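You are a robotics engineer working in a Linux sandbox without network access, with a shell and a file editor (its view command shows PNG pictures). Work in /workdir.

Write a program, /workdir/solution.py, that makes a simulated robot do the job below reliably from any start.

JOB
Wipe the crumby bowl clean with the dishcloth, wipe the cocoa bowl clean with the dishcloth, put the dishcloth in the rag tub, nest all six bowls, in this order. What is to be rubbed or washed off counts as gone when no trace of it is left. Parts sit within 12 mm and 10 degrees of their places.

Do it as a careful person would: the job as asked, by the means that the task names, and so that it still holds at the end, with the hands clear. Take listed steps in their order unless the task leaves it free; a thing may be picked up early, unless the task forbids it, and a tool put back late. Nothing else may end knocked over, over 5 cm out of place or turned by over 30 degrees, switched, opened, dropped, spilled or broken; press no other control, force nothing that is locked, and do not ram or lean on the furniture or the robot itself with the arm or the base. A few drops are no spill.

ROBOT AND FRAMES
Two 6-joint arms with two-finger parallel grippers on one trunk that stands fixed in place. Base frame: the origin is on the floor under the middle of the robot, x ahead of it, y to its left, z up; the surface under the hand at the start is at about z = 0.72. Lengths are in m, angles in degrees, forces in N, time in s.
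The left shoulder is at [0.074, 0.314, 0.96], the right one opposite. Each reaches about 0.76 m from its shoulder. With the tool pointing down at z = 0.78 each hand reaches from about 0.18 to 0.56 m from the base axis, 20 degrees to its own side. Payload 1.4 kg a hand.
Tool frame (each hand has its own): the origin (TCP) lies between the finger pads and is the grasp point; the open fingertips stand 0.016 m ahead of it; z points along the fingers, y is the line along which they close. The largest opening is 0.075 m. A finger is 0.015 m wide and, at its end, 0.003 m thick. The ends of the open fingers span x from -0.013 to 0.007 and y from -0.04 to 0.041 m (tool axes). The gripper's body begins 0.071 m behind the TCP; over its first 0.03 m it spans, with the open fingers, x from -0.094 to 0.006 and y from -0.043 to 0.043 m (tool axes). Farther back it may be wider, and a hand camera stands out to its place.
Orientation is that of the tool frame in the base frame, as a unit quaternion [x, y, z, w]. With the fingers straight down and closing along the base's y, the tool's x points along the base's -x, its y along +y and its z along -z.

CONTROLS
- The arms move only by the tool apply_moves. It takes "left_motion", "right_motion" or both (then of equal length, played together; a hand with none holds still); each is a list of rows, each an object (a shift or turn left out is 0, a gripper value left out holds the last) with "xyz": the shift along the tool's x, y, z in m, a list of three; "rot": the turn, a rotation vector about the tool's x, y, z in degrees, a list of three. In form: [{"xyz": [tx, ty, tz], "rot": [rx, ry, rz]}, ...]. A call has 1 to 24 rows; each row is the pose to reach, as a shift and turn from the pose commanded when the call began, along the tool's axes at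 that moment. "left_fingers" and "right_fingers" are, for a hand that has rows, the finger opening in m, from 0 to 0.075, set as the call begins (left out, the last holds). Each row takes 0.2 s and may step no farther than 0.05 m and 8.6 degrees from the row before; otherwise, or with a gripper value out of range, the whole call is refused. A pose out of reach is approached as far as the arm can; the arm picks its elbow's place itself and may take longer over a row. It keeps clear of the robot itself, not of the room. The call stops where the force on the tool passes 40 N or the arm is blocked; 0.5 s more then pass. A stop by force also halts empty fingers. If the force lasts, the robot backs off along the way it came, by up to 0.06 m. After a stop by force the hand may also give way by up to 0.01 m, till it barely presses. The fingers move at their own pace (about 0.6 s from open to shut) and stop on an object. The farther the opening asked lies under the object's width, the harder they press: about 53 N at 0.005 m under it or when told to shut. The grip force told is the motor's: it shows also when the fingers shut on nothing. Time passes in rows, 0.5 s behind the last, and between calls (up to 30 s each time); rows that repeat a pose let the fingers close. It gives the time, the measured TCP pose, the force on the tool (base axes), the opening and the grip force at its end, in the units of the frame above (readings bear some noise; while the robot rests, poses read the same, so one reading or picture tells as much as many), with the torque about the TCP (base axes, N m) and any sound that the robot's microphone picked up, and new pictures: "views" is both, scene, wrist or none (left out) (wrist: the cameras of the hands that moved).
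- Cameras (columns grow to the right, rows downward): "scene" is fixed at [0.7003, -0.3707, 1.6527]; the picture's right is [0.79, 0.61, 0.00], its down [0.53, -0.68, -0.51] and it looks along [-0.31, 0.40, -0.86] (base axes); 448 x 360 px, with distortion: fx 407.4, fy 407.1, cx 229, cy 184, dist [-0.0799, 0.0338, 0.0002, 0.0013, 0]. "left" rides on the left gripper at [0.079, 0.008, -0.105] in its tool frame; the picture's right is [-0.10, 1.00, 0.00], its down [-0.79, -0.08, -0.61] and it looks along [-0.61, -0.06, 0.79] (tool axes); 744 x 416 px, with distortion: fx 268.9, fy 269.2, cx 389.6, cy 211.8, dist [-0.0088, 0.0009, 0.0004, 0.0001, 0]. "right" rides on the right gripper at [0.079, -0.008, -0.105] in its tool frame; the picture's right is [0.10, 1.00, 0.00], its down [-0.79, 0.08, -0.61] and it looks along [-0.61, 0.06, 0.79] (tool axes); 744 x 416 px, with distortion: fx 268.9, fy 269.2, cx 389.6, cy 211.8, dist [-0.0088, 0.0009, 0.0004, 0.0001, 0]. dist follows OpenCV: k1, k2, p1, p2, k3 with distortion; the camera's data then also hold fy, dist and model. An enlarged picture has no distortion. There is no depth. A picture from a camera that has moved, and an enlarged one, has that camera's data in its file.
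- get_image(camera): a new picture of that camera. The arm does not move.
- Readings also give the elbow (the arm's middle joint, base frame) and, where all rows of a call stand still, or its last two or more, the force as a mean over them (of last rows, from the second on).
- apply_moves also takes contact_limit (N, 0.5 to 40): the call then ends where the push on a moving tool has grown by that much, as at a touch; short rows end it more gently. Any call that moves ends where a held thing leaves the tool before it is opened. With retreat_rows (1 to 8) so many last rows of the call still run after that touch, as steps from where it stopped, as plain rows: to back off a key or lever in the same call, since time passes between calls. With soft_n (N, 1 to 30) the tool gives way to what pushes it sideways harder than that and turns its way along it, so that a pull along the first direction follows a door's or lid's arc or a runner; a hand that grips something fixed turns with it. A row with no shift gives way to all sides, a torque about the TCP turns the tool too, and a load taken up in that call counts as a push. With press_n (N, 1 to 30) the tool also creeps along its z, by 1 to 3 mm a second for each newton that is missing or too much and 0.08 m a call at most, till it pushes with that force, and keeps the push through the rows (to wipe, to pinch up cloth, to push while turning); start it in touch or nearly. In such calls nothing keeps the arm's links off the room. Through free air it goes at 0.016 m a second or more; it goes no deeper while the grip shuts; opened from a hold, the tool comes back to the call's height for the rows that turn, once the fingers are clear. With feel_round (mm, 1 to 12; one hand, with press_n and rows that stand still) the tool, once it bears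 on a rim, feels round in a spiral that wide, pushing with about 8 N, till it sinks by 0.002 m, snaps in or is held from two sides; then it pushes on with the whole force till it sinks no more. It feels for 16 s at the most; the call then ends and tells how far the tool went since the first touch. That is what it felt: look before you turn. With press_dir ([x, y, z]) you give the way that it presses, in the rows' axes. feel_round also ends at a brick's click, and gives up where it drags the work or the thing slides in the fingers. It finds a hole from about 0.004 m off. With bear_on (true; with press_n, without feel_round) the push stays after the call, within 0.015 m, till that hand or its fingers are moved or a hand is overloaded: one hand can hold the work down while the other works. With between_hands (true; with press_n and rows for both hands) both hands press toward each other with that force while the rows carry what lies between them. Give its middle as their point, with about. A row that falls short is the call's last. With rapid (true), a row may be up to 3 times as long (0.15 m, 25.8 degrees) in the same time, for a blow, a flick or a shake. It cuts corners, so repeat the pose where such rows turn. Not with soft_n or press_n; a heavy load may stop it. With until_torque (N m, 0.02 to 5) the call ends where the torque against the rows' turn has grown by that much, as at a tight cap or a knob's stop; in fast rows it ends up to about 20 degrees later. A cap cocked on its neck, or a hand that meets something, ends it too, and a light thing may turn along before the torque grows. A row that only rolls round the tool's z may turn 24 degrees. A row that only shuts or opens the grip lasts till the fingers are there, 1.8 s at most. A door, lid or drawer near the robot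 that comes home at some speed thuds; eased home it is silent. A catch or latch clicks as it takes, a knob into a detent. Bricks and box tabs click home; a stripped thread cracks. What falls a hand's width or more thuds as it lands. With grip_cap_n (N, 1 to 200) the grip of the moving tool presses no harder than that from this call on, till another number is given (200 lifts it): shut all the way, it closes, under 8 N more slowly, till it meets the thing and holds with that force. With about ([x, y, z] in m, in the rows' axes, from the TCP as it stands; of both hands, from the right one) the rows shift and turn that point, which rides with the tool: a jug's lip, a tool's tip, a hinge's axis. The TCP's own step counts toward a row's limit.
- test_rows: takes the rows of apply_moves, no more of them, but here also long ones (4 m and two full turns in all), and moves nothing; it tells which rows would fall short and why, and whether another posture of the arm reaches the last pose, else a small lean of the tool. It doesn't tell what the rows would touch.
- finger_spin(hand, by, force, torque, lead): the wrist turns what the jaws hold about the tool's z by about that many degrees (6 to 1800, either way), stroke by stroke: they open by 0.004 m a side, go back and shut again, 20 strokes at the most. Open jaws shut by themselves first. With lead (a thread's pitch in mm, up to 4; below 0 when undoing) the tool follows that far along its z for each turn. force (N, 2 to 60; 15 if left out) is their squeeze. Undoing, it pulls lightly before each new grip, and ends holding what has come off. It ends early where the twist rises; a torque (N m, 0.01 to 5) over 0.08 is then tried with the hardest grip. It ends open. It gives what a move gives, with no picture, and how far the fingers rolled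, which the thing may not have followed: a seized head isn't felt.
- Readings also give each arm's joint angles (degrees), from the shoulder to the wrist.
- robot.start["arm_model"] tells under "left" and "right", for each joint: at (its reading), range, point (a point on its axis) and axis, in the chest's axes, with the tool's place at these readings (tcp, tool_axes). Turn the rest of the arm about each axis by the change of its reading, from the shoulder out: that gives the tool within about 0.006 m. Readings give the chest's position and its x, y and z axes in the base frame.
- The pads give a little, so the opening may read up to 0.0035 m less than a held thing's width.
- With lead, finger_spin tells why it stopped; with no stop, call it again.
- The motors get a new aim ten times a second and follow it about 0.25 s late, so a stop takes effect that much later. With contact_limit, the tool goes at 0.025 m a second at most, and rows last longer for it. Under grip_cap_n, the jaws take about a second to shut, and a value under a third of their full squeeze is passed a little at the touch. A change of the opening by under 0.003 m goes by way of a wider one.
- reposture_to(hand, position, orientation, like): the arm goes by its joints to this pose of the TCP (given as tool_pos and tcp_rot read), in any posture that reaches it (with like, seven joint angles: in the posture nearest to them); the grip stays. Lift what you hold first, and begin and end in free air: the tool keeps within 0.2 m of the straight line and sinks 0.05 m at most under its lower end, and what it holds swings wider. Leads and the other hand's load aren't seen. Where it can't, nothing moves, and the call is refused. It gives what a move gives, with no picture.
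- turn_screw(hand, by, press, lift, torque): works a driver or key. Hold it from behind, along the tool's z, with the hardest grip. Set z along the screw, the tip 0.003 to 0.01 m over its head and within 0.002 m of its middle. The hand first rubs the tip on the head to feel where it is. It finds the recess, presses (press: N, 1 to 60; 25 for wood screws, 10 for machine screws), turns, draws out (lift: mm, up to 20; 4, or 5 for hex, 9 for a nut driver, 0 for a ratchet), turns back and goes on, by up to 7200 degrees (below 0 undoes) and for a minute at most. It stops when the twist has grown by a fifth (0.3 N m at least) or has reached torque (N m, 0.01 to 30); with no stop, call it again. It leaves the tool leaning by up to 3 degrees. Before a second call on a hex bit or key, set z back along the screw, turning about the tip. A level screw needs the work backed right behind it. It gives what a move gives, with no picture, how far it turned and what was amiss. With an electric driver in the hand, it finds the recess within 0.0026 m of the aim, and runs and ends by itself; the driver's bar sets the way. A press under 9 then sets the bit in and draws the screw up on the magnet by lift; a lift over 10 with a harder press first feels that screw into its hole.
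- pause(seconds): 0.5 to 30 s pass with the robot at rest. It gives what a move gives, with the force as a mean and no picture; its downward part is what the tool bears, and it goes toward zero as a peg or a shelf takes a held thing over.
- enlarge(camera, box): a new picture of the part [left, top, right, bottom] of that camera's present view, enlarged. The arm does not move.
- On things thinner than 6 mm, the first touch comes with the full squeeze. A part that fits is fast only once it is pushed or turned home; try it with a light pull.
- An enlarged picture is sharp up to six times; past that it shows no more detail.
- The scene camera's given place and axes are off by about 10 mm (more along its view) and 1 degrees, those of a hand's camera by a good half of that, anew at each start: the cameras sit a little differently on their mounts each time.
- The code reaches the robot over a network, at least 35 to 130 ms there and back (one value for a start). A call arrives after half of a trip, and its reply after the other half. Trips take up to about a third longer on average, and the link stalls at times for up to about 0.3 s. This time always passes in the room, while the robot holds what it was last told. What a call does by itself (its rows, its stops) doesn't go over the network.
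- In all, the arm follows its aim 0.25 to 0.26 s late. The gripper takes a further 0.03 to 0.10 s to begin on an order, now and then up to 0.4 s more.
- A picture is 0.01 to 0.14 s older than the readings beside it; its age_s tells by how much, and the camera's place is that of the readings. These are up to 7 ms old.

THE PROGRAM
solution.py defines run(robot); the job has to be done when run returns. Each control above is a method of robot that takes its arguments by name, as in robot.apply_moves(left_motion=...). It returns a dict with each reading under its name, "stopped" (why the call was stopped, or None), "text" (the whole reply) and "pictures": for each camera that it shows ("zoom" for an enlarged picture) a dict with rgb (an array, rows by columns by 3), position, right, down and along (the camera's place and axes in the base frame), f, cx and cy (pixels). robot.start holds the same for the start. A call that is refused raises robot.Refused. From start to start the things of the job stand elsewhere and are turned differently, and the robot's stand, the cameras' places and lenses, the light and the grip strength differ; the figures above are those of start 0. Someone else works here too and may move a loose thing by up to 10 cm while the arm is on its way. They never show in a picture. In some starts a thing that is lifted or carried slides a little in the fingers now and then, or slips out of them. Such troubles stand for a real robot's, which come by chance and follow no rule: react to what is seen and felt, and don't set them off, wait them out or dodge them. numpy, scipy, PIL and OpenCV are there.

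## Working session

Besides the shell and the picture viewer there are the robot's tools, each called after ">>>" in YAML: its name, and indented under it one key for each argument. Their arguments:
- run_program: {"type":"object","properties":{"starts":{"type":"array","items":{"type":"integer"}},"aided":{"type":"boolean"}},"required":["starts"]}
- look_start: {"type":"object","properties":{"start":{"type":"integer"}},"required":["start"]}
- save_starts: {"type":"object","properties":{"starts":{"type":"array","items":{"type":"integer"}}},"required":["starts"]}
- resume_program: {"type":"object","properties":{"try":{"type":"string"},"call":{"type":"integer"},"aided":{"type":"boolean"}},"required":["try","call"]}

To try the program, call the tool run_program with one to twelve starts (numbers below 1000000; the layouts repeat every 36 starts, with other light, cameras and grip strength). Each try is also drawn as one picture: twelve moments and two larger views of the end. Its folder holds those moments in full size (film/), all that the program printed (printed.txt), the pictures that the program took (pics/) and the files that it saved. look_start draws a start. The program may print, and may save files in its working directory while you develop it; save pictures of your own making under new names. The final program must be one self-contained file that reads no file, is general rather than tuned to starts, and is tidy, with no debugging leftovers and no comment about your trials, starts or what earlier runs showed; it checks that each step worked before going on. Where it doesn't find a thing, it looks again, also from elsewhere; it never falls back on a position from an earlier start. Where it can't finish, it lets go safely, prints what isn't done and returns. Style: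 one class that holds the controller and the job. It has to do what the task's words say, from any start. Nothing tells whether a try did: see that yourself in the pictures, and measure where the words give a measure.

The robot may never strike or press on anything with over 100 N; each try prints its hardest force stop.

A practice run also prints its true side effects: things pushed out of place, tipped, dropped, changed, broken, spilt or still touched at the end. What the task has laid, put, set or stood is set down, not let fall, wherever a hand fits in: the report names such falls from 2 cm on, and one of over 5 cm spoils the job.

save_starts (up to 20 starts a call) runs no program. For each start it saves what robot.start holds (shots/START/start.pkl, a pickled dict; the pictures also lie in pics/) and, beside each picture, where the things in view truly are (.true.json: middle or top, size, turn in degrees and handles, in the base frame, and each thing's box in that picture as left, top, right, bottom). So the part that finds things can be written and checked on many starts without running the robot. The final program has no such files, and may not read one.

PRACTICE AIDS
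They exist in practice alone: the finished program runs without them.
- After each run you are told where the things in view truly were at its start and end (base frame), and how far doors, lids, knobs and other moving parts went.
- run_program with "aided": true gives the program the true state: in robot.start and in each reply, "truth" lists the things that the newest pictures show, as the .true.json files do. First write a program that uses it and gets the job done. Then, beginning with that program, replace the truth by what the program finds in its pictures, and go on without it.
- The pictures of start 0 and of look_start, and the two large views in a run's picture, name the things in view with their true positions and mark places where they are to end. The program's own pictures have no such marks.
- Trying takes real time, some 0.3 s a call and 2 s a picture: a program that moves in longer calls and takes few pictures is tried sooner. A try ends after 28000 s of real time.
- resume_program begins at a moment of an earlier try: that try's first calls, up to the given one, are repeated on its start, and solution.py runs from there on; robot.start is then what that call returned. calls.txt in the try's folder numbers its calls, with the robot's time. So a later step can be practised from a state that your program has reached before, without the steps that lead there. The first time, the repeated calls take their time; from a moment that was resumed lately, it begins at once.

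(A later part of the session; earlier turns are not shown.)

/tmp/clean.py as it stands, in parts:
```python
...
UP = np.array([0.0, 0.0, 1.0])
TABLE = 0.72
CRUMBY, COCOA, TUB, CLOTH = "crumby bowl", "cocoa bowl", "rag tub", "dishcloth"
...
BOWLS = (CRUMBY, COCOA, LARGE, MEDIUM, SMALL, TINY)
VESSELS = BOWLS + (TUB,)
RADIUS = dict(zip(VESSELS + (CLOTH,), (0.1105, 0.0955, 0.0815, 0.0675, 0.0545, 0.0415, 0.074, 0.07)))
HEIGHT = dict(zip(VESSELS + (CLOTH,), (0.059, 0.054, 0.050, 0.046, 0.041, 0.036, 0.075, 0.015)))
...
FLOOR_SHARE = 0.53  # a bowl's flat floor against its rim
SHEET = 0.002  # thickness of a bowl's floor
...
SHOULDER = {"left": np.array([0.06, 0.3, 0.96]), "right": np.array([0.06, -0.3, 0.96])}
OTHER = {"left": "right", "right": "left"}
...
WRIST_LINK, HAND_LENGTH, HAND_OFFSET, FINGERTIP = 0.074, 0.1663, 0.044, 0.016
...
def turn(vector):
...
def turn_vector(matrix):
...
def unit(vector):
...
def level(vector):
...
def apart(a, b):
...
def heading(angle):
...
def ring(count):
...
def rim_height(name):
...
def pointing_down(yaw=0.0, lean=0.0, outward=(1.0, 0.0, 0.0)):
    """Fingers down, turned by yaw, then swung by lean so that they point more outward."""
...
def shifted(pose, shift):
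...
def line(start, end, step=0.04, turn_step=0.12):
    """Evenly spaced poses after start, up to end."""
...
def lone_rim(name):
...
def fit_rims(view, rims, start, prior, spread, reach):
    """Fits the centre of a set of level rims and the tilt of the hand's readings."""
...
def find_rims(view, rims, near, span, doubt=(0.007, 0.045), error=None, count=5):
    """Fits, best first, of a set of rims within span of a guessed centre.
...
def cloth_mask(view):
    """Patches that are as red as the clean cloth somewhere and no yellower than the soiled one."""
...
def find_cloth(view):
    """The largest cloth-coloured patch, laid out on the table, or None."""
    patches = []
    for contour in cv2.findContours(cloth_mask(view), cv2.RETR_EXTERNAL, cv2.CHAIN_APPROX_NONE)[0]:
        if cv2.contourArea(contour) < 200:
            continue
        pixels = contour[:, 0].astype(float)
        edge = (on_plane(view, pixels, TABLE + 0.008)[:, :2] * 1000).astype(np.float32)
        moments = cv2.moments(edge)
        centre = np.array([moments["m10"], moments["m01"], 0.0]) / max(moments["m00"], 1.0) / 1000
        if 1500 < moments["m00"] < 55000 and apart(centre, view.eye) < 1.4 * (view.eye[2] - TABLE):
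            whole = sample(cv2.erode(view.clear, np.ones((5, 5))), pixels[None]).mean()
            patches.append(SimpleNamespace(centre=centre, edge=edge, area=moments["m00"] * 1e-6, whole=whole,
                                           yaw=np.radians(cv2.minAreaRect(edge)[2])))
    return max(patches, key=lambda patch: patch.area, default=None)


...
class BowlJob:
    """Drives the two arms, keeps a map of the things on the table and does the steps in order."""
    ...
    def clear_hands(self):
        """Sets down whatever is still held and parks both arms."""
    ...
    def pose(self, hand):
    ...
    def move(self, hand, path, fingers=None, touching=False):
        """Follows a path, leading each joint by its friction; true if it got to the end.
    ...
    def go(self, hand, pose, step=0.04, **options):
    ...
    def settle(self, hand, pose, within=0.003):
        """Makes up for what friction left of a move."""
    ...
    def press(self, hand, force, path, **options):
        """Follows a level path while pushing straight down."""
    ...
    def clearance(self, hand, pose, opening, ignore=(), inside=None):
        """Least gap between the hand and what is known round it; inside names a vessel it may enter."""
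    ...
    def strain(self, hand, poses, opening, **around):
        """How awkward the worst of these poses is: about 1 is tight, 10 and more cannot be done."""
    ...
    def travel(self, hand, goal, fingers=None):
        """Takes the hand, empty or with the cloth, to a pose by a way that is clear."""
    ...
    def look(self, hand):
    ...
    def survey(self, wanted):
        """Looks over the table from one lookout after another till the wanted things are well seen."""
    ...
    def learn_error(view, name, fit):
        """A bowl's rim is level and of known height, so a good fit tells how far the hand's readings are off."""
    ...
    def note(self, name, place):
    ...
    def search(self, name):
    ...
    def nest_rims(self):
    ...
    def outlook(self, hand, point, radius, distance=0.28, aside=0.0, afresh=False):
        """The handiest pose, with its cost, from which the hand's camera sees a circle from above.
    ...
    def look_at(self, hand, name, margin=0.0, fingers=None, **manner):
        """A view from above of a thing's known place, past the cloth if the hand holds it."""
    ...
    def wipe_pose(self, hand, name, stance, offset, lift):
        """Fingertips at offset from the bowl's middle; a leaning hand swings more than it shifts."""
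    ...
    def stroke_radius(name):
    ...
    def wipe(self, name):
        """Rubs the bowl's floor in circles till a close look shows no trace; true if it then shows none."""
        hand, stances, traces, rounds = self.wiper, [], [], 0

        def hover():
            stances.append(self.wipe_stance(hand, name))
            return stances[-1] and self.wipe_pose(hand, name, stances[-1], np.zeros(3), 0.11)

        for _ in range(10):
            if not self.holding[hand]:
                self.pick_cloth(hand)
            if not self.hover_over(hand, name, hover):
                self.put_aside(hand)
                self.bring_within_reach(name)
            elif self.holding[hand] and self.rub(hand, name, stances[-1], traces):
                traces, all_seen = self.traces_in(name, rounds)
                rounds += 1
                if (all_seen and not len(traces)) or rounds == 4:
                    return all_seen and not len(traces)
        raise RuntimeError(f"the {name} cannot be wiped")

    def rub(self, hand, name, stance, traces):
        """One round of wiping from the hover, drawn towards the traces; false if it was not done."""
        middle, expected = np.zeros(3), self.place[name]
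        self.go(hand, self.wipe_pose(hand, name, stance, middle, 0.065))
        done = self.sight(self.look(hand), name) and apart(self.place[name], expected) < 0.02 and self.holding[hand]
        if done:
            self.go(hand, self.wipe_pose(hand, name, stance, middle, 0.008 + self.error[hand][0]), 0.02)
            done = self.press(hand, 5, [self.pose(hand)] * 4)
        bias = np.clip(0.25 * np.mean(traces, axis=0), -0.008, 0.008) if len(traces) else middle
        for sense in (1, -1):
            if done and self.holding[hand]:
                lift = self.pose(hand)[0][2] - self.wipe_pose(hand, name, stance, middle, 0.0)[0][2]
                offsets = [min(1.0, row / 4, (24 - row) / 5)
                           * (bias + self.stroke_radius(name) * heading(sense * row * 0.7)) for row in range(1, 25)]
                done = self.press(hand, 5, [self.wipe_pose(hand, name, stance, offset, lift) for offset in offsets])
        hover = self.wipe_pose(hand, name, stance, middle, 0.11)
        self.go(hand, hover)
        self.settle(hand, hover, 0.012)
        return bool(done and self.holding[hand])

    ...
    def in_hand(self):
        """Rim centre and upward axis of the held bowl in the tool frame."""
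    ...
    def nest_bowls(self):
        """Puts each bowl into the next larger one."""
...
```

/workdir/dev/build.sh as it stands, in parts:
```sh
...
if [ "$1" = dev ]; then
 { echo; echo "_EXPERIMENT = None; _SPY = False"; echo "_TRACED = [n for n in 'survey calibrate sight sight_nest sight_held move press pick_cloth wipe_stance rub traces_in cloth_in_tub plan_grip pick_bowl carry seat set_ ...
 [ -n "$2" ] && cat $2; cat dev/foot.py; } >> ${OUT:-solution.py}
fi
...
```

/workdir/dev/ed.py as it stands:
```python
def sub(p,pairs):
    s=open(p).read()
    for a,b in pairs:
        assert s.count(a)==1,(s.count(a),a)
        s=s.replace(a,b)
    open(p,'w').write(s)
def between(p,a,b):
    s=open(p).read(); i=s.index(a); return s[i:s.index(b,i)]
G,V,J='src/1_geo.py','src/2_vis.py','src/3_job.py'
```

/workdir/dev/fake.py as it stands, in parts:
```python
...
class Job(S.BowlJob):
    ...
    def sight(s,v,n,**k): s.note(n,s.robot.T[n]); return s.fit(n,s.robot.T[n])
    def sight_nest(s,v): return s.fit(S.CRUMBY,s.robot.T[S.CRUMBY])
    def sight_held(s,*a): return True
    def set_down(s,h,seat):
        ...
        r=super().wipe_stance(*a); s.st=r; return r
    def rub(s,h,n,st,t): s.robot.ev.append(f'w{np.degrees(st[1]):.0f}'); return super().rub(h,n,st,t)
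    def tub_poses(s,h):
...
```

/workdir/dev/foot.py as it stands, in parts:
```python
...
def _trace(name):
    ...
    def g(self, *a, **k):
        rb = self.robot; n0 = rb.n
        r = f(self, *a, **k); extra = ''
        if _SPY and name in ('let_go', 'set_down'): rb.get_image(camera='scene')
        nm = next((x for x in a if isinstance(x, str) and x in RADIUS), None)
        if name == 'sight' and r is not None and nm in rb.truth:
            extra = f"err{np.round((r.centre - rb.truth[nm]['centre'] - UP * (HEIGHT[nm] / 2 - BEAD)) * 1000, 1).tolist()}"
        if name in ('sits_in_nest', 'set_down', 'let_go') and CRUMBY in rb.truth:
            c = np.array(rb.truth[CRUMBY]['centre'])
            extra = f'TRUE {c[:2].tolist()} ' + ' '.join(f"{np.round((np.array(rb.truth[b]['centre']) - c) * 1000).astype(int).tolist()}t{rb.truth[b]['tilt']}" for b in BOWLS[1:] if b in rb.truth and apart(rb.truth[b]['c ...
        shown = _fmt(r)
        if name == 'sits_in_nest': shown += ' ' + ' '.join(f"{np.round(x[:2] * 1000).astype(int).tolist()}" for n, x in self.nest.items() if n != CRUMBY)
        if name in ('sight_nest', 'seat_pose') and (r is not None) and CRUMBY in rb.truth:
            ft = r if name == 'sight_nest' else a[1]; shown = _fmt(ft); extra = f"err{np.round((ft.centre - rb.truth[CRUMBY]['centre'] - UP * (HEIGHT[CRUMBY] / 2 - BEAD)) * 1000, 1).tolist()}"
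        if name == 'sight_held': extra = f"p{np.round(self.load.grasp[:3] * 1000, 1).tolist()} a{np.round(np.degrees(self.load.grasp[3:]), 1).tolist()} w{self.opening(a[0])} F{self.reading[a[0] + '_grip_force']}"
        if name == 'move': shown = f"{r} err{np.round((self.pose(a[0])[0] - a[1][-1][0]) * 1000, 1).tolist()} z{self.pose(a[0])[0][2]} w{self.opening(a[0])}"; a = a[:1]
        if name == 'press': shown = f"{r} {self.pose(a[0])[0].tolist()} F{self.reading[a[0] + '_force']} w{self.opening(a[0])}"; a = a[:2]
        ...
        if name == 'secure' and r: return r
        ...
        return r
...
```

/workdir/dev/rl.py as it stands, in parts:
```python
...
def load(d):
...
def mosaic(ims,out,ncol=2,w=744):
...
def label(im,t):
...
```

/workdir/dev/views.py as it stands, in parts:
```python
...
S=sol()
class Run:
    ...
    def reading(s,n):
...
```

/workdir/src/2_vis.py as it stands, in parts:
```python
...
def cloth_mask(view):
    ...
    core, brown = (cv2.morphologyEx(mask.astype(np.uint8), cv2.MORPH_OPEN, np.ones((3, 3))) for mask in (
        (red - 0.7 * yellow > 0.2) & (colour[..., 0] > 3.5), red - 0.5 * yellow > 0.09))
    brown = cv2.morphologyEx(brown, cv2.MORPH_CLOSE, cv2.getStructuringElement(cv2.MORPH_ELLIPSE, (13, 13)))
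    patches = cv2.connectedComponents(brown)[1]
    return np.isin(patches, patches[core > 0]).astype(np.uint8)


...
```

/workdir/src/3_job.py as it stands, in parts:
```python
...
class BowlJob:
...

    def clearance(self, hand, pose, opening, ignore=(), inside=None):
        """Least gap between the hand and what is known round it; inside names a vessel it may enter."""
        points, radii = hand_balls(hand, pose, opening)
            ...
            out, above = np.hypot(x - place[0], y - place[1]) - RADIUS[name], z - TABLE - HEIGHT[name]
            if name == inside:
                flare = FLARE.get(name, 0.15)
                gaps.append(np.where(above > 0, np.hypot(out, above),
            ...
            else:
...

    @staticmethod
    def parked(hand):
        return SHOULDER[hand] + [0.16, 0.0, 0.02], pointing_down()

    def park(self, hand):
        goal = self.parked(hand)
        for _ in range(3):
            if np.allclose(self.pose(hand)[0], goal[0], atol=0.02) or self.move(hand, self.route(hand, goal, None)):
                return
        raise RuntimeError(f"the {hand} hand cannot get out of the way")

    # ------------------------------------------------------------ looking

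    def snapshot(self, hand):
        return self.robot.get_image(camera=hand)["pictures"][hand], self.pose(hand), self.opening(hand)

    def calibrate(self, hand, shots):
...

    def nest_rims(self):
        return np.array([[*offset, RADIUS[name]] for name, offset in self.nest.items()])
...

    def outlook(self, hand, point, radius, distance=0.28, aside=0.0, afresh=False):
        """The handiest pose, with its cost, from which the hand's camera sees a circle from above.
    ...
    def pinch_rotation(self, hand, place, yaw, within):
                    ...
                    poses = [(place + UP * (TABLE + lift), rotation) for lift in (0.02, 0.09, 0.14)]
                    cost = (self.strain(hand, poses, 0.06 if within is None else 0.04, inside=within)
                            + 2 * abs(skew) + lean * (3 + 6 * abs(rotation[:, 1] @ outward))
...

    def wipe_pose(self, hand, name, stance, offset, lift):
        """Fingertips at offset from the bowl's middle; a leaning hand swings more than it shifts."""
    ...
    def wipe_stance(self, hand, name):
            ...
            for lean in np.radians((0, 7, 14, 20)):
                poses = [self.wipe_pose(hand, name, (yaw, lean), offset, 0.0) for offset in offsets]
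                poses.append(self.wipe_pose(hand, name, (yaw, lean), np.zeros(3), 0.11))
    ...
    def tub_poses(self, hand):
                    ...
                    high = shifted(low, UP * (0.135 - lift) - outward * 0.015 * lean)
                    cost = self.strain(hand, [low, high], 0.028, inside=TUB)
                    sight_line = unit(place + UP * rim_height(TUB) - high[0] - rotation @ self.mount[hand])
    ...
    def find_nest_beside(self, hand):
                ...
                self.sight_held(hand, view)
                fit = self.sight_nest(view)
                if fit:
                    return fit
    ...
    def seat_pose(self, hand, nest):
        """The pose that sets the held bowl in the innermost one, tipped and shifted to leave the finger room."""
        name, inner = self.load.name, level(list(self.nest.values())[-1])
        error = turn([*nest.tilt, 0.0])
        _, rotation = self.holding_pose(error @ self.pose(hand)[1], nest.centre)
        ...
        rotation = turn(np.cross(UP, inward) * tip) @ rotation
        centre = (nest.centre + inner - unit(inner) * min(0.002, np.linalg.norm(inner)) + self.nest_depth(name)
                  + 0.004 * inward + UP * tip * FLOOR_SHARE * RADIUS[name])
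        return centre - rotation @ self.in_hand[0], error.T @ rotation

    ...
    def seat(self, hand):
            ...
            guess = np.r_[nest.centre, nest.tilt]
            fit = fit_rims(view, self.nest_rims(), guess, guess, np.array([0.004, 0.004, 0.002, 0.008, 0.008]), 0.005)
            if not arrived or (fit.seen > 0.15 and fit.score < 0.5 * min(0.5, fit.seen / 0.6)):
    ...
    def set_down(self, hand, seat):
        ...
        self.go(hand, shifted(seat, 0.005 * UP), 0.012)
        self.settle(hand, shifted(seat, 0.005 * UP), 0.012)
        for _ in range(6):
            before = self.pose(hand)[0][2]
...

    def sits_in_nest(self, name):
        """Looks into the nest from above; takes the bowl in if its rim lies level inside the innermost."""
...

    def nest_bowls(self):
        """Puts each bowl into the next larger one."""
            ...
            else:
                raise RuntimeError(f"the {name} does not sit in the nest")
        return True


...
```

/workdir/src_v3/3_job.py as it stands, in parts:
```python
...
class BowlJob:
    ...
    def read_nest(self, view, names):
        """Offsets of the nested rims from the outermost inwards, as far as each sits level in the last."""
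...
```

```bash
cd /workdir
PYTHONPATH=dev python - <<'E'
from ed import *
sub(V,[("(red - 0.7 * yellow > 0.2) & (colour[..., 0] > 3.5), red - 0.5 * yellow > 0.09))","(red - 0.7 * yellow > 0.2) & (colour[..., 0] > 3.5), (red - 0.5 * yellow > 0.09) & (red > 0.22)))")])
sub(J,[
# clearance: several vessels may be entered
('''    def clearance(self, hand, pose, opening, ignore=(), inside=None):
        """Least gap between the hand and what is known round it; inside names a vessel it may enter."""''',
'''    def clearance(self, hand, pose, opening, ignore=(), inside=()):
        """Least gap between the hand and what is known round it; inside names the vessels it may enter."""'''),
("            if name == inside:\n","            if name in inside:\n"),
("0.06 if within is None else 0.04, inside=within)","0.06 if within is None else 0.04, inside=[within])"),
("0.028, inside=TUB)","0.028, inside=[TUB])"),
(between(J,"    def nest_rims(self):","    def outlook("),
'''    @staticmethod
    def rims_of(nest):
        return np.array([[*offset, RADIUS[name]] for name, offset in nest.items()])

    def sight_nest(self, view, nest):
        """All rims of a nest as one thing, at or near its known place, or None."""
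        for span in (0.03, 0.13):
            fit = find_rims(view, self.rims_of(nest), self.place[CRUMBY] + UP * rim_height(CRUMBY), span)[0]
            if fit.score > 0.45 and fit.seen > 0.25:
                for name in self.nest:
                    self.note(name, fit.centre)
                self.learn_error(view, CRUMBY, fit)
                return fit
        return None

'''),
("                fit = self.sight_nest(view)\n","                fit = self.sight_nest(view, self.nest)\n"),
("fit_rims(view, self.nest_rims(), guess, guess, np.array([0.004, 0.004, 0.002, 0.008, 0.008]), 0.005)","fit_rims(view, self.rims_of(self.nest), guess, guess, np.array([4, 4, 2, 8, 8]) / 1000, 0.005)"),
(between(J,"    def wipe_pose(self","    @staticmethod\n    def stroke_radius"),
'''    def floor_pose(self, hand, name, stance, offset, lift):
        """Fingertips over a bowl's floor at offset from its middle; a leaning hand swings more than it shifts."""
        yaw, lean = stance
        outward = unit(level(self.place[name] - SHOULDER[hand]))
        rotation = pointing_down(yaw, lean + min(9.0 * lean, 3.0) * (offset @ outward), outward)
        return self.place[name] + offset + UP * (TABLE + 0.005 + lift) - FINGERTIP * rotation[:, 2], rotation

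    def floor_stance(self, hand, name, offsets):
        """Yaw and lean with which the fingertips get to these offsets on a bowl's floor, or None."""
        outward = unit(level(self.place[name] - SHOULDER[hand]))
        now, options = self.pose(hand)[1], []
        for yaw in np.arctan2(outward[1], outward[0]) + np.radians(np.arange(-105, 106, 15)):
            for lean in np.radians((0, 7, 14, 20)):
                poses = [self.floor_pose(hand, name, (yaw, lean), offset, 0.0) for offset in offsets]
                poses.append(self.floor_pose(hand, name, (yaw, lean), np.zeros(3), 0.11))
                cost = self.strain(hand, poses, 0.005, inside=self.nest if name in self.nest else [name])
                if cost < 10:
                    cost += 4 * lean + 0.3 * np.linalg.norm(turn_vector(now.T @ poses[-1][1]))
                    options.append((cost, (yaw, lean)))
        return min(options)[1] if options else None

    def wipe_stance(self, hand, name):
        outward = unit(level(self.place[name] - SHOULDER[hand]))
        return self.floor_stance(hand, name, ring(4) @ turn(-UP * np.arctan2(outward[1], outward[0]))
                                 * self.stroke_radius(name))

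'''),
('''        name, inner = self.load.name, level(list(self.nest.values())[-1])
''','''        name = self.load.name
'''),
('''        centre = (nest.centre + inner - unit(inner) * min(0.002, np.linalg.norm(inner)) + self.nest_depth(name)
                  + 0.004 * inward + UP * tip * FLOOR_SHARE * RADIUS[name])
''','''        centre = nest.centre + self.nest_seat(name) + 0.002 * inward + UP * tip * FLOOR_SHARE * RADIUS[name]
'''),
('''    @staticmethod
    def nest_depth(name):
        return UP * (HEIGHT[name] - HEIGHT[CRUMBY] + BOWLS.index(name) * SHEET)
''','''    def nest_seat(self, name):
        """Where a bowl's rim belongs in the nest: halfway between the middles of the outermost and the next."""
        rank = BOWLS.index(name)
        return 0.5 * level(self.nest[BOWLS[rank - 1]]) + UP * (HEIGHT[name] - HEIGHT[CRUMBY] + rank * SHEET)
'''),
("        self.settle(hand, shifted(seat, 0.005 * UP), 0.012)\n","        self.settle(hand, shifted(seat, 0.005 * UP), 0.008)\n"),
(between(J,"    def sits_in_nest(self","    def nest_bowls"),
'''    def read_nest(self, view, name):
        """Measures where each rim lies in the nest; true, and the bowl is counted in, if its own is among them."""
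        nest = {**self.nest, name: self.nest_seat(name)}
        whole = self.sight_nest(view, nest)
        if whole is None:
            return False
        for span in (0.013, 0.005):
            fits = {other: find_rims(view, lone_rim(other), whole.centre + offset, span, (0.0015, 0.003),
                                     np.r_[0.0, whole.tilt], 2)[0] for other, offset in nest.items()}
            if fits[name].score < 0.5:
                fits[name] = find_rims(view, lone_rim(name), whole.centre + nest[name], 0.025, (0.008, 0.1),
                                       np.r_[0.0, whole.tilt])[0]
            if min(fits[name].score, fits[CRUMBY].score + 0.15) < 0.5:
                return False
            for other, fit in fits.items():
                if fit.score > 0.5:
                    nest[other] = level(fit.rim.mean(axis=0) - fits[CRUMBY].rim.mean(axis=0)) + UP * nest[other][2]
            guess = np.r_[fits[CRUMBY].centre, whole.tilt]
            whole = fit_rims(view, self.rims_of(nest), guess, guess, np.array([10, 10, 6, 40, 40]) / 1000, 0.004)
        self.nest = nest
        for other in nest:
            self.note(other, whole.centre)
        return True

    def off_centre(self, name):
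        """How far a nested bowl is from the middle of the outermost or of the next one."""
        return max(apart(self.nest[name], self.nest[other]) for other in (CRUMBY, BOWLS[BOWLS.index(name) - 1]))

    def slide_to_seat(self, hand, name):
        """Presses the shut fingers on the floor of the innermost bowl and draws it to its seat."""
        offset, seat = level(self.nest[name]), level(self.nest_seat(name))
        stance = self.floor_stance(hand, name, [offset, seat])
        if stance is None:
            hand = OTHER[hand]
            stance = self.floor_stance(hand, name, [offset, seat])
        if stance is None:
            return
        expected, hover = self.place[name], self.floor_pose(hand, name, stance, offset, 0.085)
        self.travel(hand, hover, 0.0)
        if not self.sight_nest(self.look(hand), self.nest) or apart(self.place[name], expected) > 0.035:
            return
        floor = BOWLS.index(name) * SHEET + self.error[hand][0]
        self.go(hand, self.floor_pose(hand, name, stance, offset, 0.05))
        self.go(hand, self.floor_pose(hand, name, stance, offset, floor + 0.006), 0.015)
        self.press(hand, 5, [self.pose(hand)] * 6)
        goal = self.pose(hand)[0] + seat - offset
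        for _ in range(8):
            missing = level(goal - self.pose(hand)[0])
            if missing @ unit(seat - offset) < 0.001:
                break
            step = unit(missing) * np.clip(np.linalg.norm(missing), 0.003, 0.005)
            self.press(hand, 5, [self.pose(hand), shifted(self.pose(hand), step)])
        self.move(hand, line(self.pose(hand), shifted(self.pose(hand), 0.02 * UP), 0.01)
                  + line(shifted(self.pose(hand), 0.02 * UP), hover))

    def sits_in_nest(self, name):
        """Looks into the nest, and slides the bowl till it sits in the middle; false if it is not in there."""
        misses = slides = 0
        while misses < 3:
            hand = min(SHOULDER, key=lambda hand: apart(self.pose(hand)[0], self.place[CRUMBY]))
            view = self.look_at(hand, CRUMBY, 0.0, 0.075, distance=0.27 + 0.02 * misses, afresh=misses > 0)
            if not self.read_nest(view, name):
                misses += 1
                if misses == 2 and not self.sight_nest(view, self.nest):
                    self.search(CRUMBY)
            elif self.off_centre(name) < (0.0065, 0.0065, 0.008, 0.008, 1.0)[slides]:
                return True
            else:
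                self.slide_to_seat(hand, name)
                slides += 1
        if name not in self.nest:
            self.search(name)
        return name in self.nest

'''),
('''                raise RuntimeError(f"the {name} does not sit in the nest")
        return True
''','''                raise RuntimeError(f"the {name} does not sit in the nest")
        return max(self.off_centre(name) for name in BOWLS[1:]) < 0.012
'''),
])
s=open(J).read().replace('self.wipe_pose(','self.floor_pose('); open(J,'w').write(s)
E
sed -i "s/wipe stow_cloth look_round'/wipe stow_cloth look_round read_nest slide_to_seat'/" dev/build.sh
PYTHONPATH=dev python - <<'E'
from ed import *
sub('dev/foot.py',[("('sits_in_nest', 'set_down', 'let_go') and","('read_nest', 'slide_to_seat', 'sits_in_nest', 'set_down', 'let_go') and"),("if name == 'sits_in_nest': shown","if name in ('sits_in_nest', 'read_nest'): shown")])
E
grep -n "calibrate\|survey" runs/013_start15/dbg.txt | cut -c1-250; sed -n 76,82p runs/013_start15/calls.txt; OMP_NUM_THREADS=1 python dev/rl.py 013_start20 1 41
```

```text
4:5-5 t5 calibrate right -> None [77.07, -5.594, -98.796]
8:10-10 t19 calibrate left -> None [80.483, 7.122, -98.847]
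9:0-10 t19 survey -> True cru[11, -3] rag[5, -9] tin[7, 0] dis[-11, -20] lar[-12, 4] coc[9, -10] med[-13, 8] sma[-20, -3]
76 133.9 s apply_moves
77 135.1 s apply_moves
78 136.1 s apply_moves
79 138.3 s apply_moves
80 139.6 s apply_moves
81 139.7 s get_image
82 143.3 s apply_moves
```

```bash
cd /workdir && PYTHONPATH=dev python - <<'E'
from ed import *
sub(J,[
("        hand, stances, traces, rounds = self.wiper, [], [], 0\n","        hand, stances, traces, rounds, rubbed = self.wiper, [], [], 0, True\n"),
('''            elif self.holding[hand] and self.rub(hand, name, stances[-1], traces):
                traces, all_seen''','''                continue
            rubbed = self.holding[hand] and self.rub(hand, name, stances[-1], traces, wary=rubbed)
            if rubbed:
                traces, all_seen'''),
('''    def rub(self, hand, name, stance, traces):
        """One round of wiping from the hover, drawn towards the traces; false if it was not done."""
''','''    def rub(self, hand, name, stance, traces, wary):
        """One round of wiping from the hover, drawn towards the traces; false if it was not done.

        It is left undone if a last look shows the bowl elsewhere or, when wary, does not show it.
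        """
'''),
('''        done = self.sight(self.look(hand), name) and apart(self.place[name], expected) < 0.02 and self.holding[hand]
''','''        seen = self.sight(self.look(hand), name, seen=0.25)
        done = (seen or not wary) and apart(self.place[name], expected) < 0.02 and self.holding[hand]
'''),
])
sub('dev/fake.py',[("def rub(s,h,n,st,t): s.robot.ev.append(f'w{np.degrees(st[1]):.0f}'); return super().rub(h,n,st,t)","def rub(s,h,n,st,t,wary): s.robot.ev.append(f'w{np.degrees(st[1]):.0f}'); return super().rub(h,n,st,t,wary)"),
("    def sight_nest(s,v): return s.fit(S.CRUMBY,s.robot.T[S.CRUMBY])\n","""    def sight_nest(s,v,nest): return s.fit(S.CRUMBY,s.robot.T[S.CRUMBY])
    def read_nest(s,v,n):
        s.nest[n]=s.nest_seat(n)+(0 if n in s.nest else 0.009*S.heading(np.random.uniform(0,7))); s.place[n]=s.place[S.CRUMBY]; return True
    def floor_stance(s,h,n,o):
        r=super().floor_stance(h,n,o)
        if len(o)==2: s.robot.ev.append('s'+h[0]+(f'{np.degrees(r[1]):.0f}' if r else 'NONE'))
        return r
""")])
E
cat > dev/t_m2.py <<'E'
import sys; sys.path.insert(0,'dev')
from views import *
ims=[]
for run,ns in (('013_start20',None),('013_start15',None),('012_start7',None),('013_start2',None)):
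    R=Run(run); c=[n for n,(nm,k,r) in enumerate(R.L) if nm=='get_image' and k['camera']!='scene' and 0.002<R.reading(n)[k['camera']+'_gripper_width']<0.012 and n>14]
    c=[41,c[2],c[-1]] if run=='013_start20' else [c[1],c[4],c[6]]
    for n in c:
        v=R.view(n); m=S.cloth_mask(v); im=(255*(v.rgb/255)**.7).astype(np.uint8).copy()
        cv2.drawContours(im,cv2.findContours(m,0,1)[0],-1,(0,255,0),1); ims.append(label(im,f'{run} {n}'))
mosaic(ims,'dev/a.png',3,600)
E
OMP_NUM_THREADS=1 python dev/t_m2.py; (OMP_NUM_THREADS=1 timeout 500 python dev/fake.py 0 2 7 10 15 17 23 24 31 | cut -c1-260)
```

```text
0 cpu9 t272/49 n193 p66 free3.2  gap20  w20 Lr w0 Lr tub26/0.020 r29 sr20 l29 sl0 l25 sl0 l21 sl0 l19 sl0 
2 cpu6 t266/49 n184 p66 free3.4  gap17  w14 Lr w0 Lr tub44/0.020 r29 sr20 l29 sl20 l45 sl20 l21 sl20 r19 sr20 
7 cpu11 t346/48 n240 p78 free6.0  gap19  l29 larg->[0.4  0.39] l19 tiny->[0.56 0.33] r30 crum->[0.42 0.16] w20 Lr w0 Lr tub38/0.032 r29 sr20 l29 sl0 l25 sl0 l21 sl0 l19 sl0 
10 cpu8 t265/50 n192 p65 free6.0  gap16  w0 Lr w0 Lr tub10/0.020 r29 sr0 l29 sl0 l25 sl0 l21 sl7 l19 sl0 
15 cpu8 t264/50 n188 p65 free6.0  gap13  w7 Lr w0 Lr tub10/0.020 r29 sr7 l29 sl0 l25 sl0 l21 sl0 l19 sl0 
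17 cpu11 t267/50 n185 p65 free6.0  gap8  w0 Lr w0 Lr tub10/0.020 r29 sr0 l29 sl0 l25 sl0 l21 sl0 r19 sr0 
23 cpu9 t262/49 n188 p65 free4.0  gap25  w7 Lr w0 Lr tub10/0.020 r29 sr7 l29 sl0 l25 sl0 l21 sl0 l19 sl0 
24 cpu10 t337/50 n236 p78 free5.0  gap22  l29 larg->[0.48 0.38] l19 tiny->[0.57 0.52] l30 crum->[0.42 0.16] w20 Lr w0 Lr tub32/0.020 r29 sr20 l29 sl0 l25 sl0 l21 sl7 l19 sl0 
31 cpu10 t268/50 n194 p65 free5.2  gap20  w0 Lr w0 Lr tub10/0.020 r29 sr0 l29 sl0 l25 sl0 l21 sl0 l19 sl0 
```

View /workdir/dev/a.png

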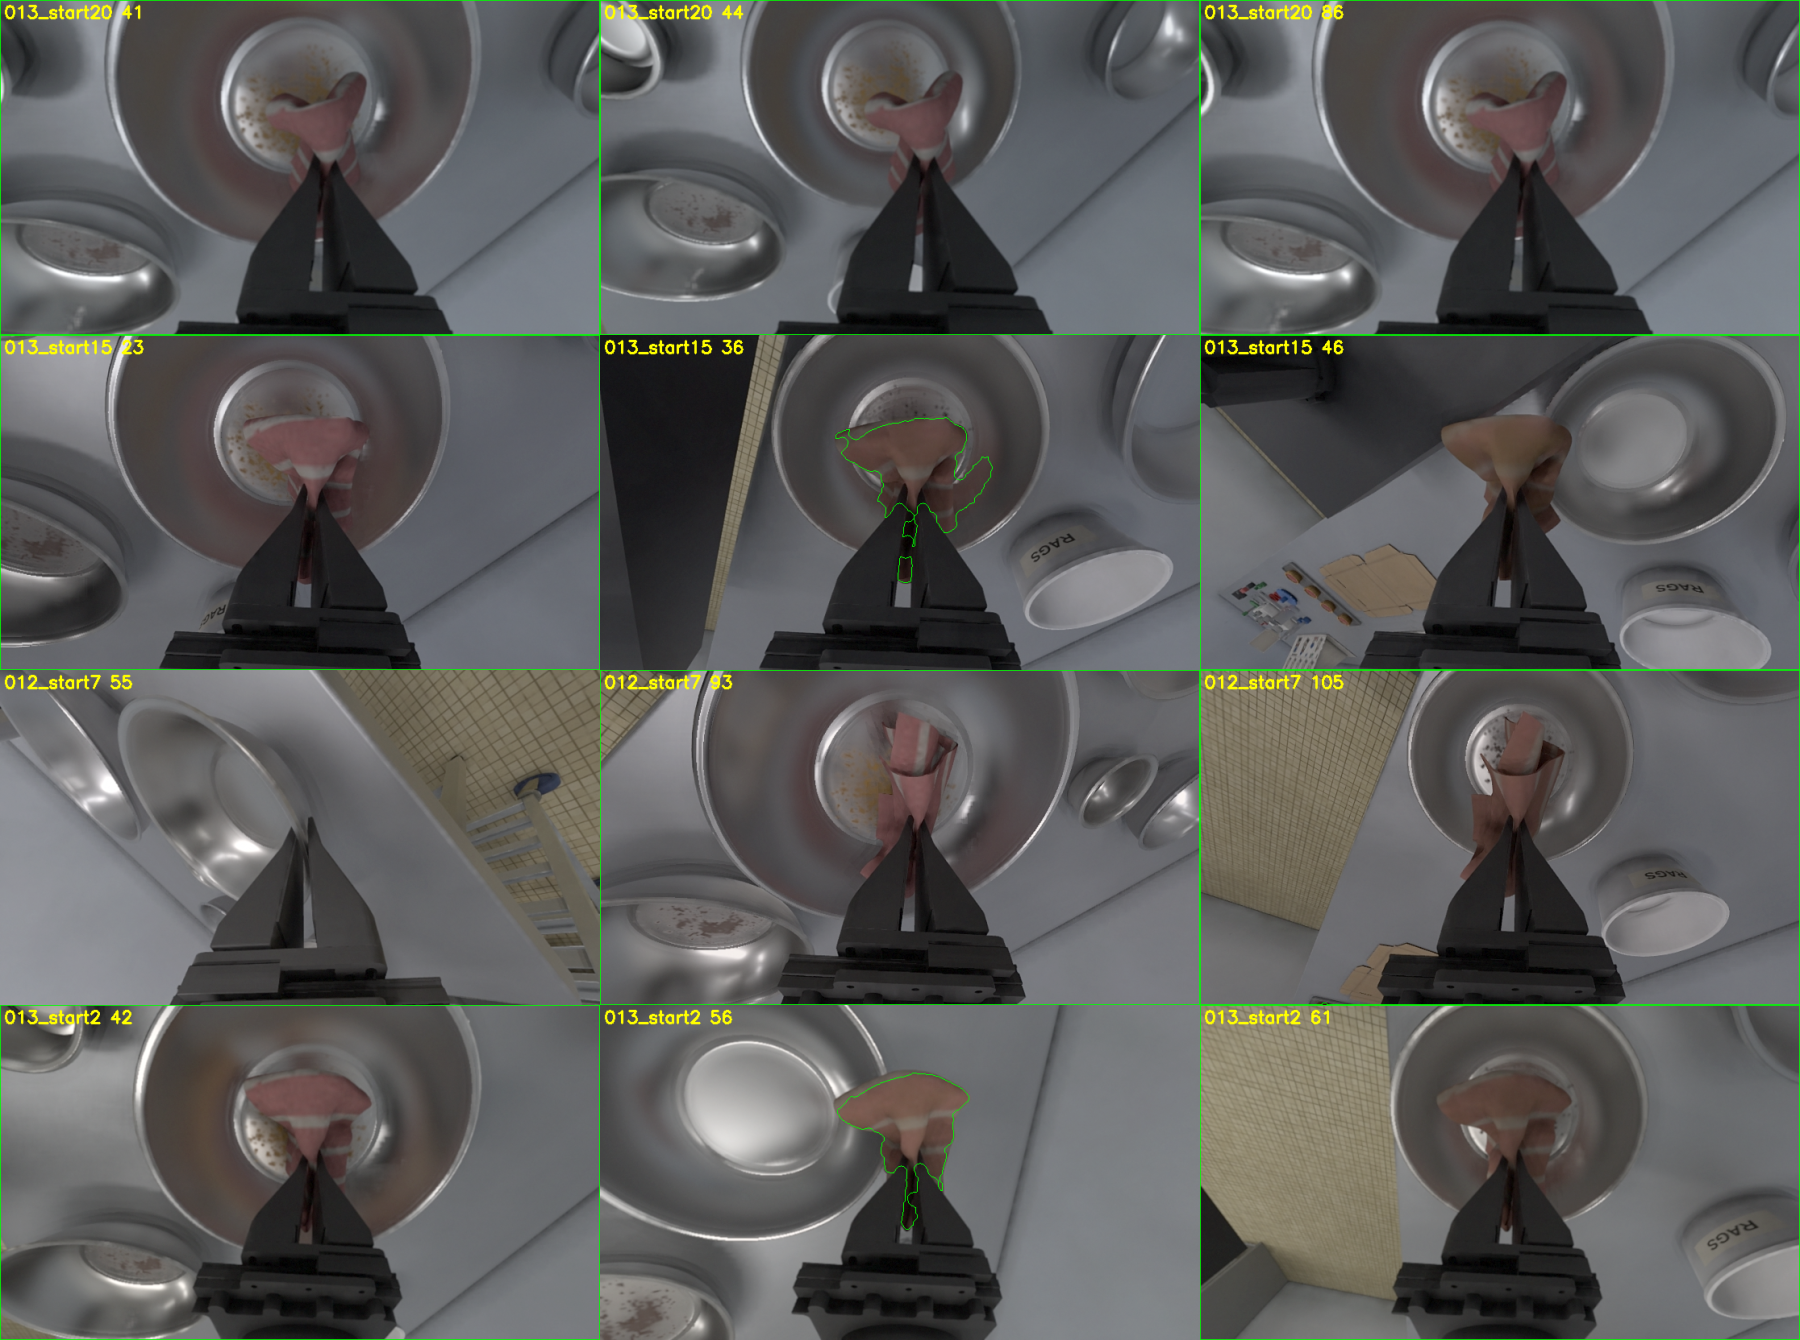

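```bash
cd /workdir && PYTHONPATH=dev python - <<'E'
from ed import *
sub(V,[("    return np.isin(patches, patches[core > 0]).astype(np.uint8)\n","    return brown * np.isin(patches, patches[core > 0])\n")])
E
OMP_NUM_THREADS=1 python dev/t_m2.py
```

```text
(no output)
```

View /workdir/dev/a.png

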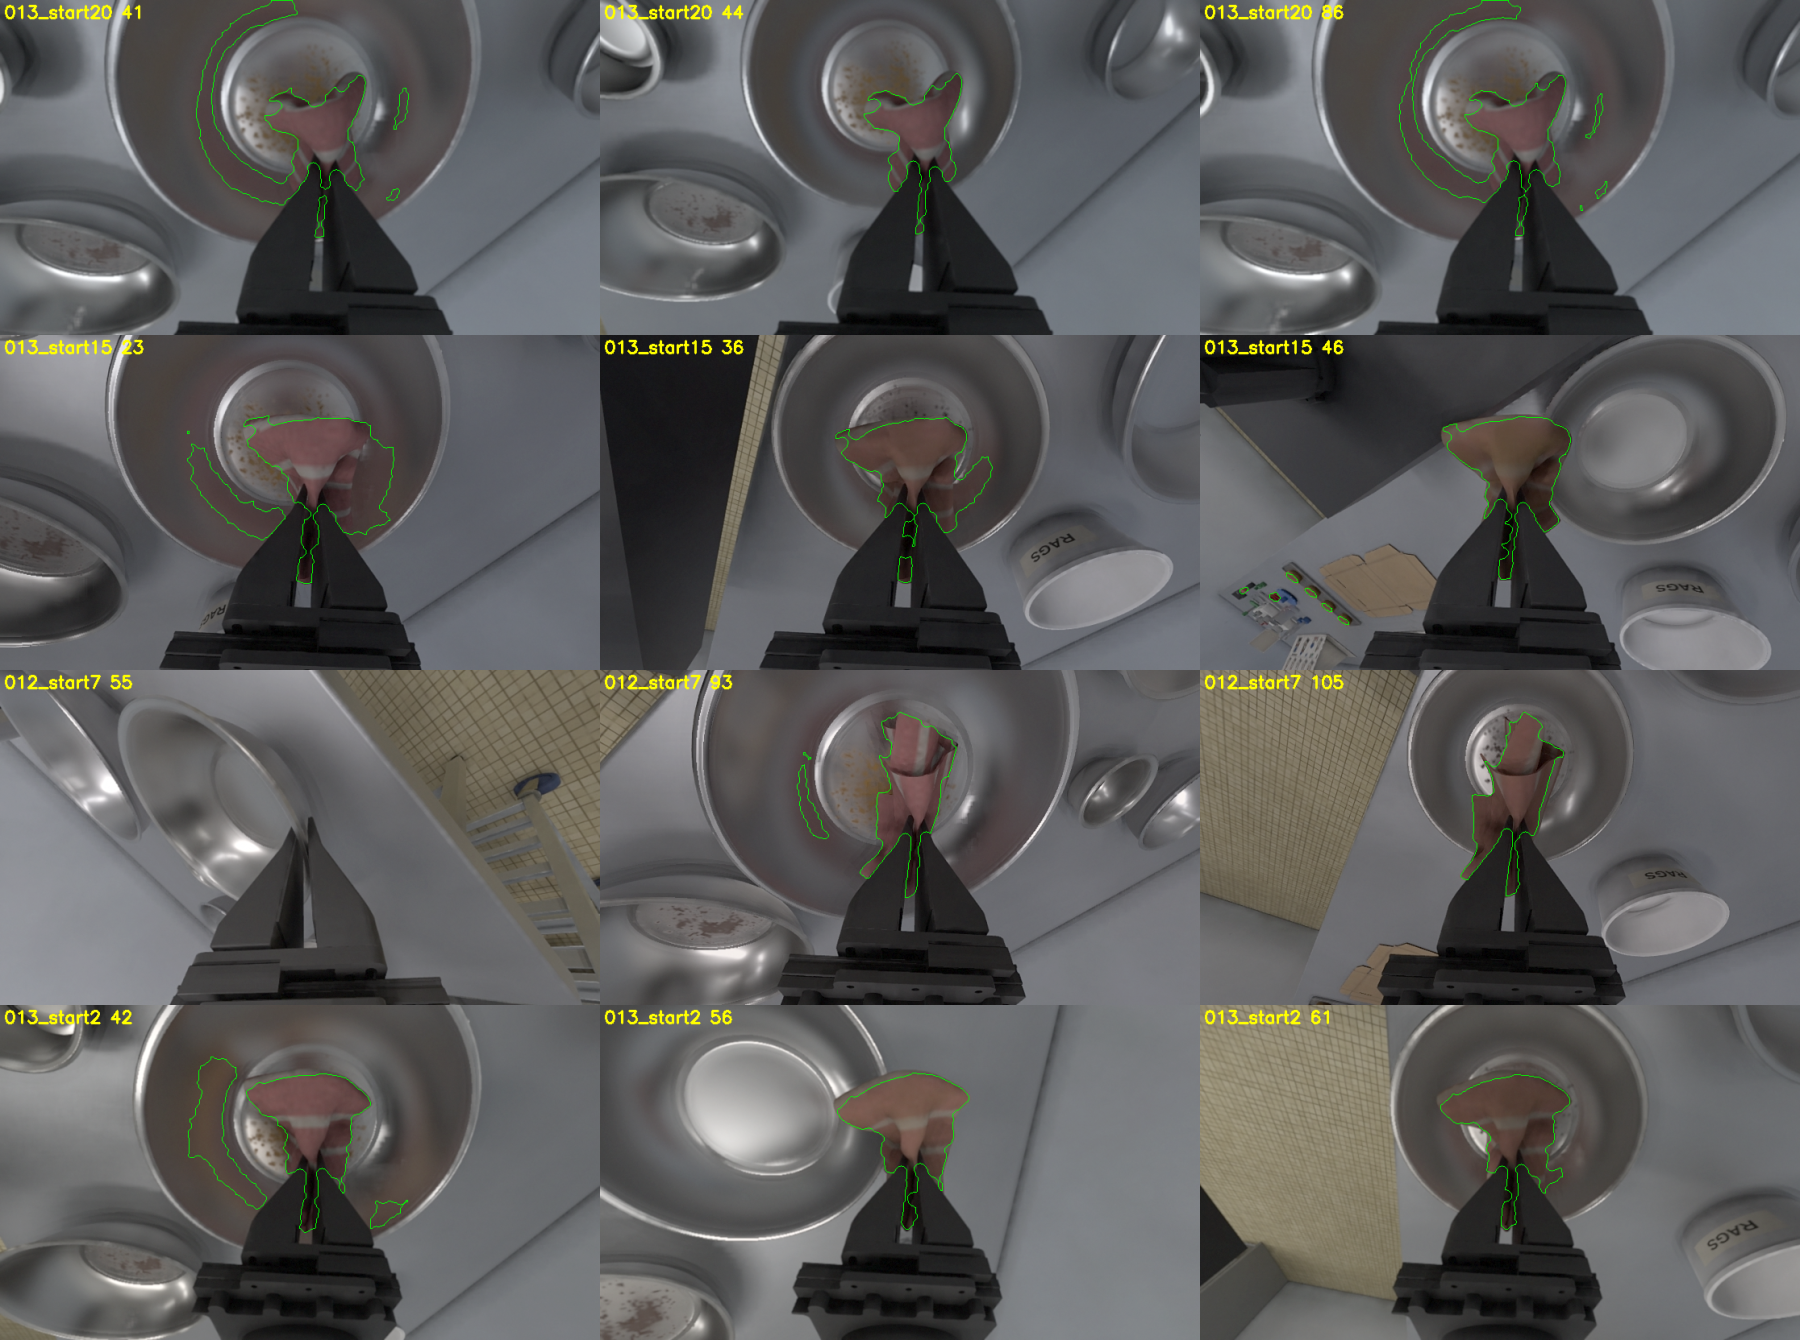

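```bash
cd /workdir && cat > dev/x_slide.py <<'E'
def _nest(job):
    try:
        job.survey(VESSELS + (CLOTH,))
        job.wiper = 'right'
        print(job.nest_bowls())
    except (RuntimeError, job.robot.Refused) as trouble:
        print('STOP', trouble)
    job.clear_hands()
_EXPERIMENT = _nest
_SPY = True
_seat_pose = BowlJob.seat_pose
def _biased(self, hand, nest):
    p, r = _seat_pose(self, hand, nest)
    inward = unit(level(r @ self.in_hand[0]))
    return p + 0.007 * turn(UP * (0.9, -0.9, 0.0)[len(self.nest) % 3]) @ inward, r
BowlJob.seat_pose = _biased
E
dev/build.sh dev dev/x_slide.py
```

```text
(no output)
```

>>> run_program:
  starts: [15,2,17]
  aided: true

```text
start 15: the program ran to its end; ended at 256 s after 208 calls; force stops 0; side effects: none; picture: runs/014_start15/film.png
truly, at the start (base frame, m): dishcloth middle [0.265, -0.298, 0.725]; crumby bowl middle [0.413, 0.09, 0.75], turned -90.0 degrees; cocoa bowl middle [0.264, -0.125, 0.747], turned -93.0 degrees; rag tub top [0.513, -0.143, 0.724], turned -67.0 degrees; prep bowl middle [0.316, 0.339, 0.745], turned -90.0 degrees; prep bowl middle [0.511, 0.351, 0.743], turned 100.0 degrees; prep bowl middle [0.305, 0.496, 0.74], turned -177.0 degrees; prep bowl middle [0.228, 0.092, 0.738], turned -75.0 degrees; rag tub middle [0.513, -0.143, 0.758], turned -67.0 degrees
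truly, at the end (base frame, m): dishcloth middle [0.265, -0.298, 0.725]; crumby bowl middle [0.413, 0.091, 0.75], turned -91.0 degrees; cocoa bowl middle [0.414, 0.092, 0.749], turned -138.0 degrees; rag tub top [0.513, -0.143, 0.724], turned -67.0 degrees; prep bowl middle [0.416, 0.091, 0.749], turned -146.0 degrees; prep bowl middle [0.414, 0.095, 0.749], turned 102.0 degrees; prep bowl middle [0.419, 0.095, 0.749], turned 138.0 degrees; prep bowl middle [0.417, 0.091, 0.749], turned 60.0 degrees; rag tub middle [0.513, -0.143, 0.758], turned -67.0 degrees; pastry box lid flap middle [0.37, -0.591, 0.721], turned to 0.0 degrees (shut 90.0, open 0.0)
truly, parts that move: pastry box lid flap turns from 90 (shut) to 0 (open) degrees: 0 at the start, 0 to 0 on the way, 0 at the end
True

start 2: the program ran to its end; ended at 333 s after 254 calls; force stops 0; side effects: none; picture: runs/014_start2/film.png
truly, at the start (base frame, m): dishcloth middle [0.415, -0.398, 0.725]; crumby bowl middle [0.563, -0.01, 0.75], turned -90.0 degrees; cocoa bowl middle [0.421, -0.231, 0.747], turned -93.0 degrees; rag tub top [0.736, -0.295, 0.724], turned -72.0 degrees; prep bowl middle [0.445, 0.186, 0.745], turned -93.0 degrees; prep bowl middle [0.8, 0.214, 0.743], turned -128.0 degrees; prep bowl middle [0.442, 0.38, 0.74], turned -35.0 degrees; prep bowl middle [0.379, 0.024, 0.738], turned -81.0 degrees
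truly, at the end (base frame, m): dishcloth middle [0.415, -0.398, 0.725]; crumby bowl middle [0.559, -0.003, 0.75], turned -86.0 degrees; cocoa bowl middle [0.561, 0.001, 0.749], turned -75.0 degrees; rag tub top [0.736, -0.295, 0.724], turned -72.0 degrees; prep bowl middle [0.557, 0.001, 0.749], turned -87.0 degrees; prep bowl middle [0.557, -0.004, 0.749], turned -135.0 degrees; prep bowl middle [0.56, -0.006, 0.749], turned -73.0 degrees; prep bowl middle [0.564, -0.002, 0.749], turned -95.0 degrees
True

start 17: the program ran to its end; ended at 336 s after 249 calls; force stops 0; side effects: none; picture: runs/014_start17/film.png
truly, at the start (base frame, m): dishcloth middle [0.265, -0.448, 0.725]; crumby bowl middle [0.413, -0.06, 0.75], turned -90.0 degrees; cocoa bowl middle [0.282, -0.26, 0.747], turned -90.0 degrees; rag tub top [0.493, -0.35, 0.724], turned -115.0 degrees; prep bowl middle [0.269, 0.149, 0.745], turned -93.0 degrees; prep bowl middle [0.549, 0.166, 0.743], turned -78.0 degrees; prep bowl middle [0.344, 0.335, 0.74], turned 71.0 degrees; prep bowl middle [0.23, -0.071, 0.738], turned -113.0 degrees; rag tub middle [0.493, -0.35, 0.758], turned -115.0 degrees
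truly, at the end (base frame, m): dishcloth middle [0.265, -0.448, 0.725]; crumby bowl middle [0.418, -0.074, 0.75], turned -108.0 degrees; cocoa bowl middle [0.417, -0.072, 0.749], turned -103.0 degrees; rag tub top [0.493, -0.35, 0.724], turned -115.0 degrees; prep bowl middle [0.416, -0.068, 0.749], turned -73.0 degrees; prep bowl middle [0.414, -0.071, 0.749], turned -91.0 degrees; prep bowl middle [0.416, -0.071, 0.749], turned 9.0 degrees; prep bowl middle [0.421, -0.071, 0.749], turned -117.0 degrees; rag tub middle [0.493, -0.35, 0.758], turned -115.0 degrees
truly, parts that move: pastry box lid flap turns from 90 (shut) to 0 (open) degrees: 0 at the start, 0 to 0 on the way, 0 at the end
True
```

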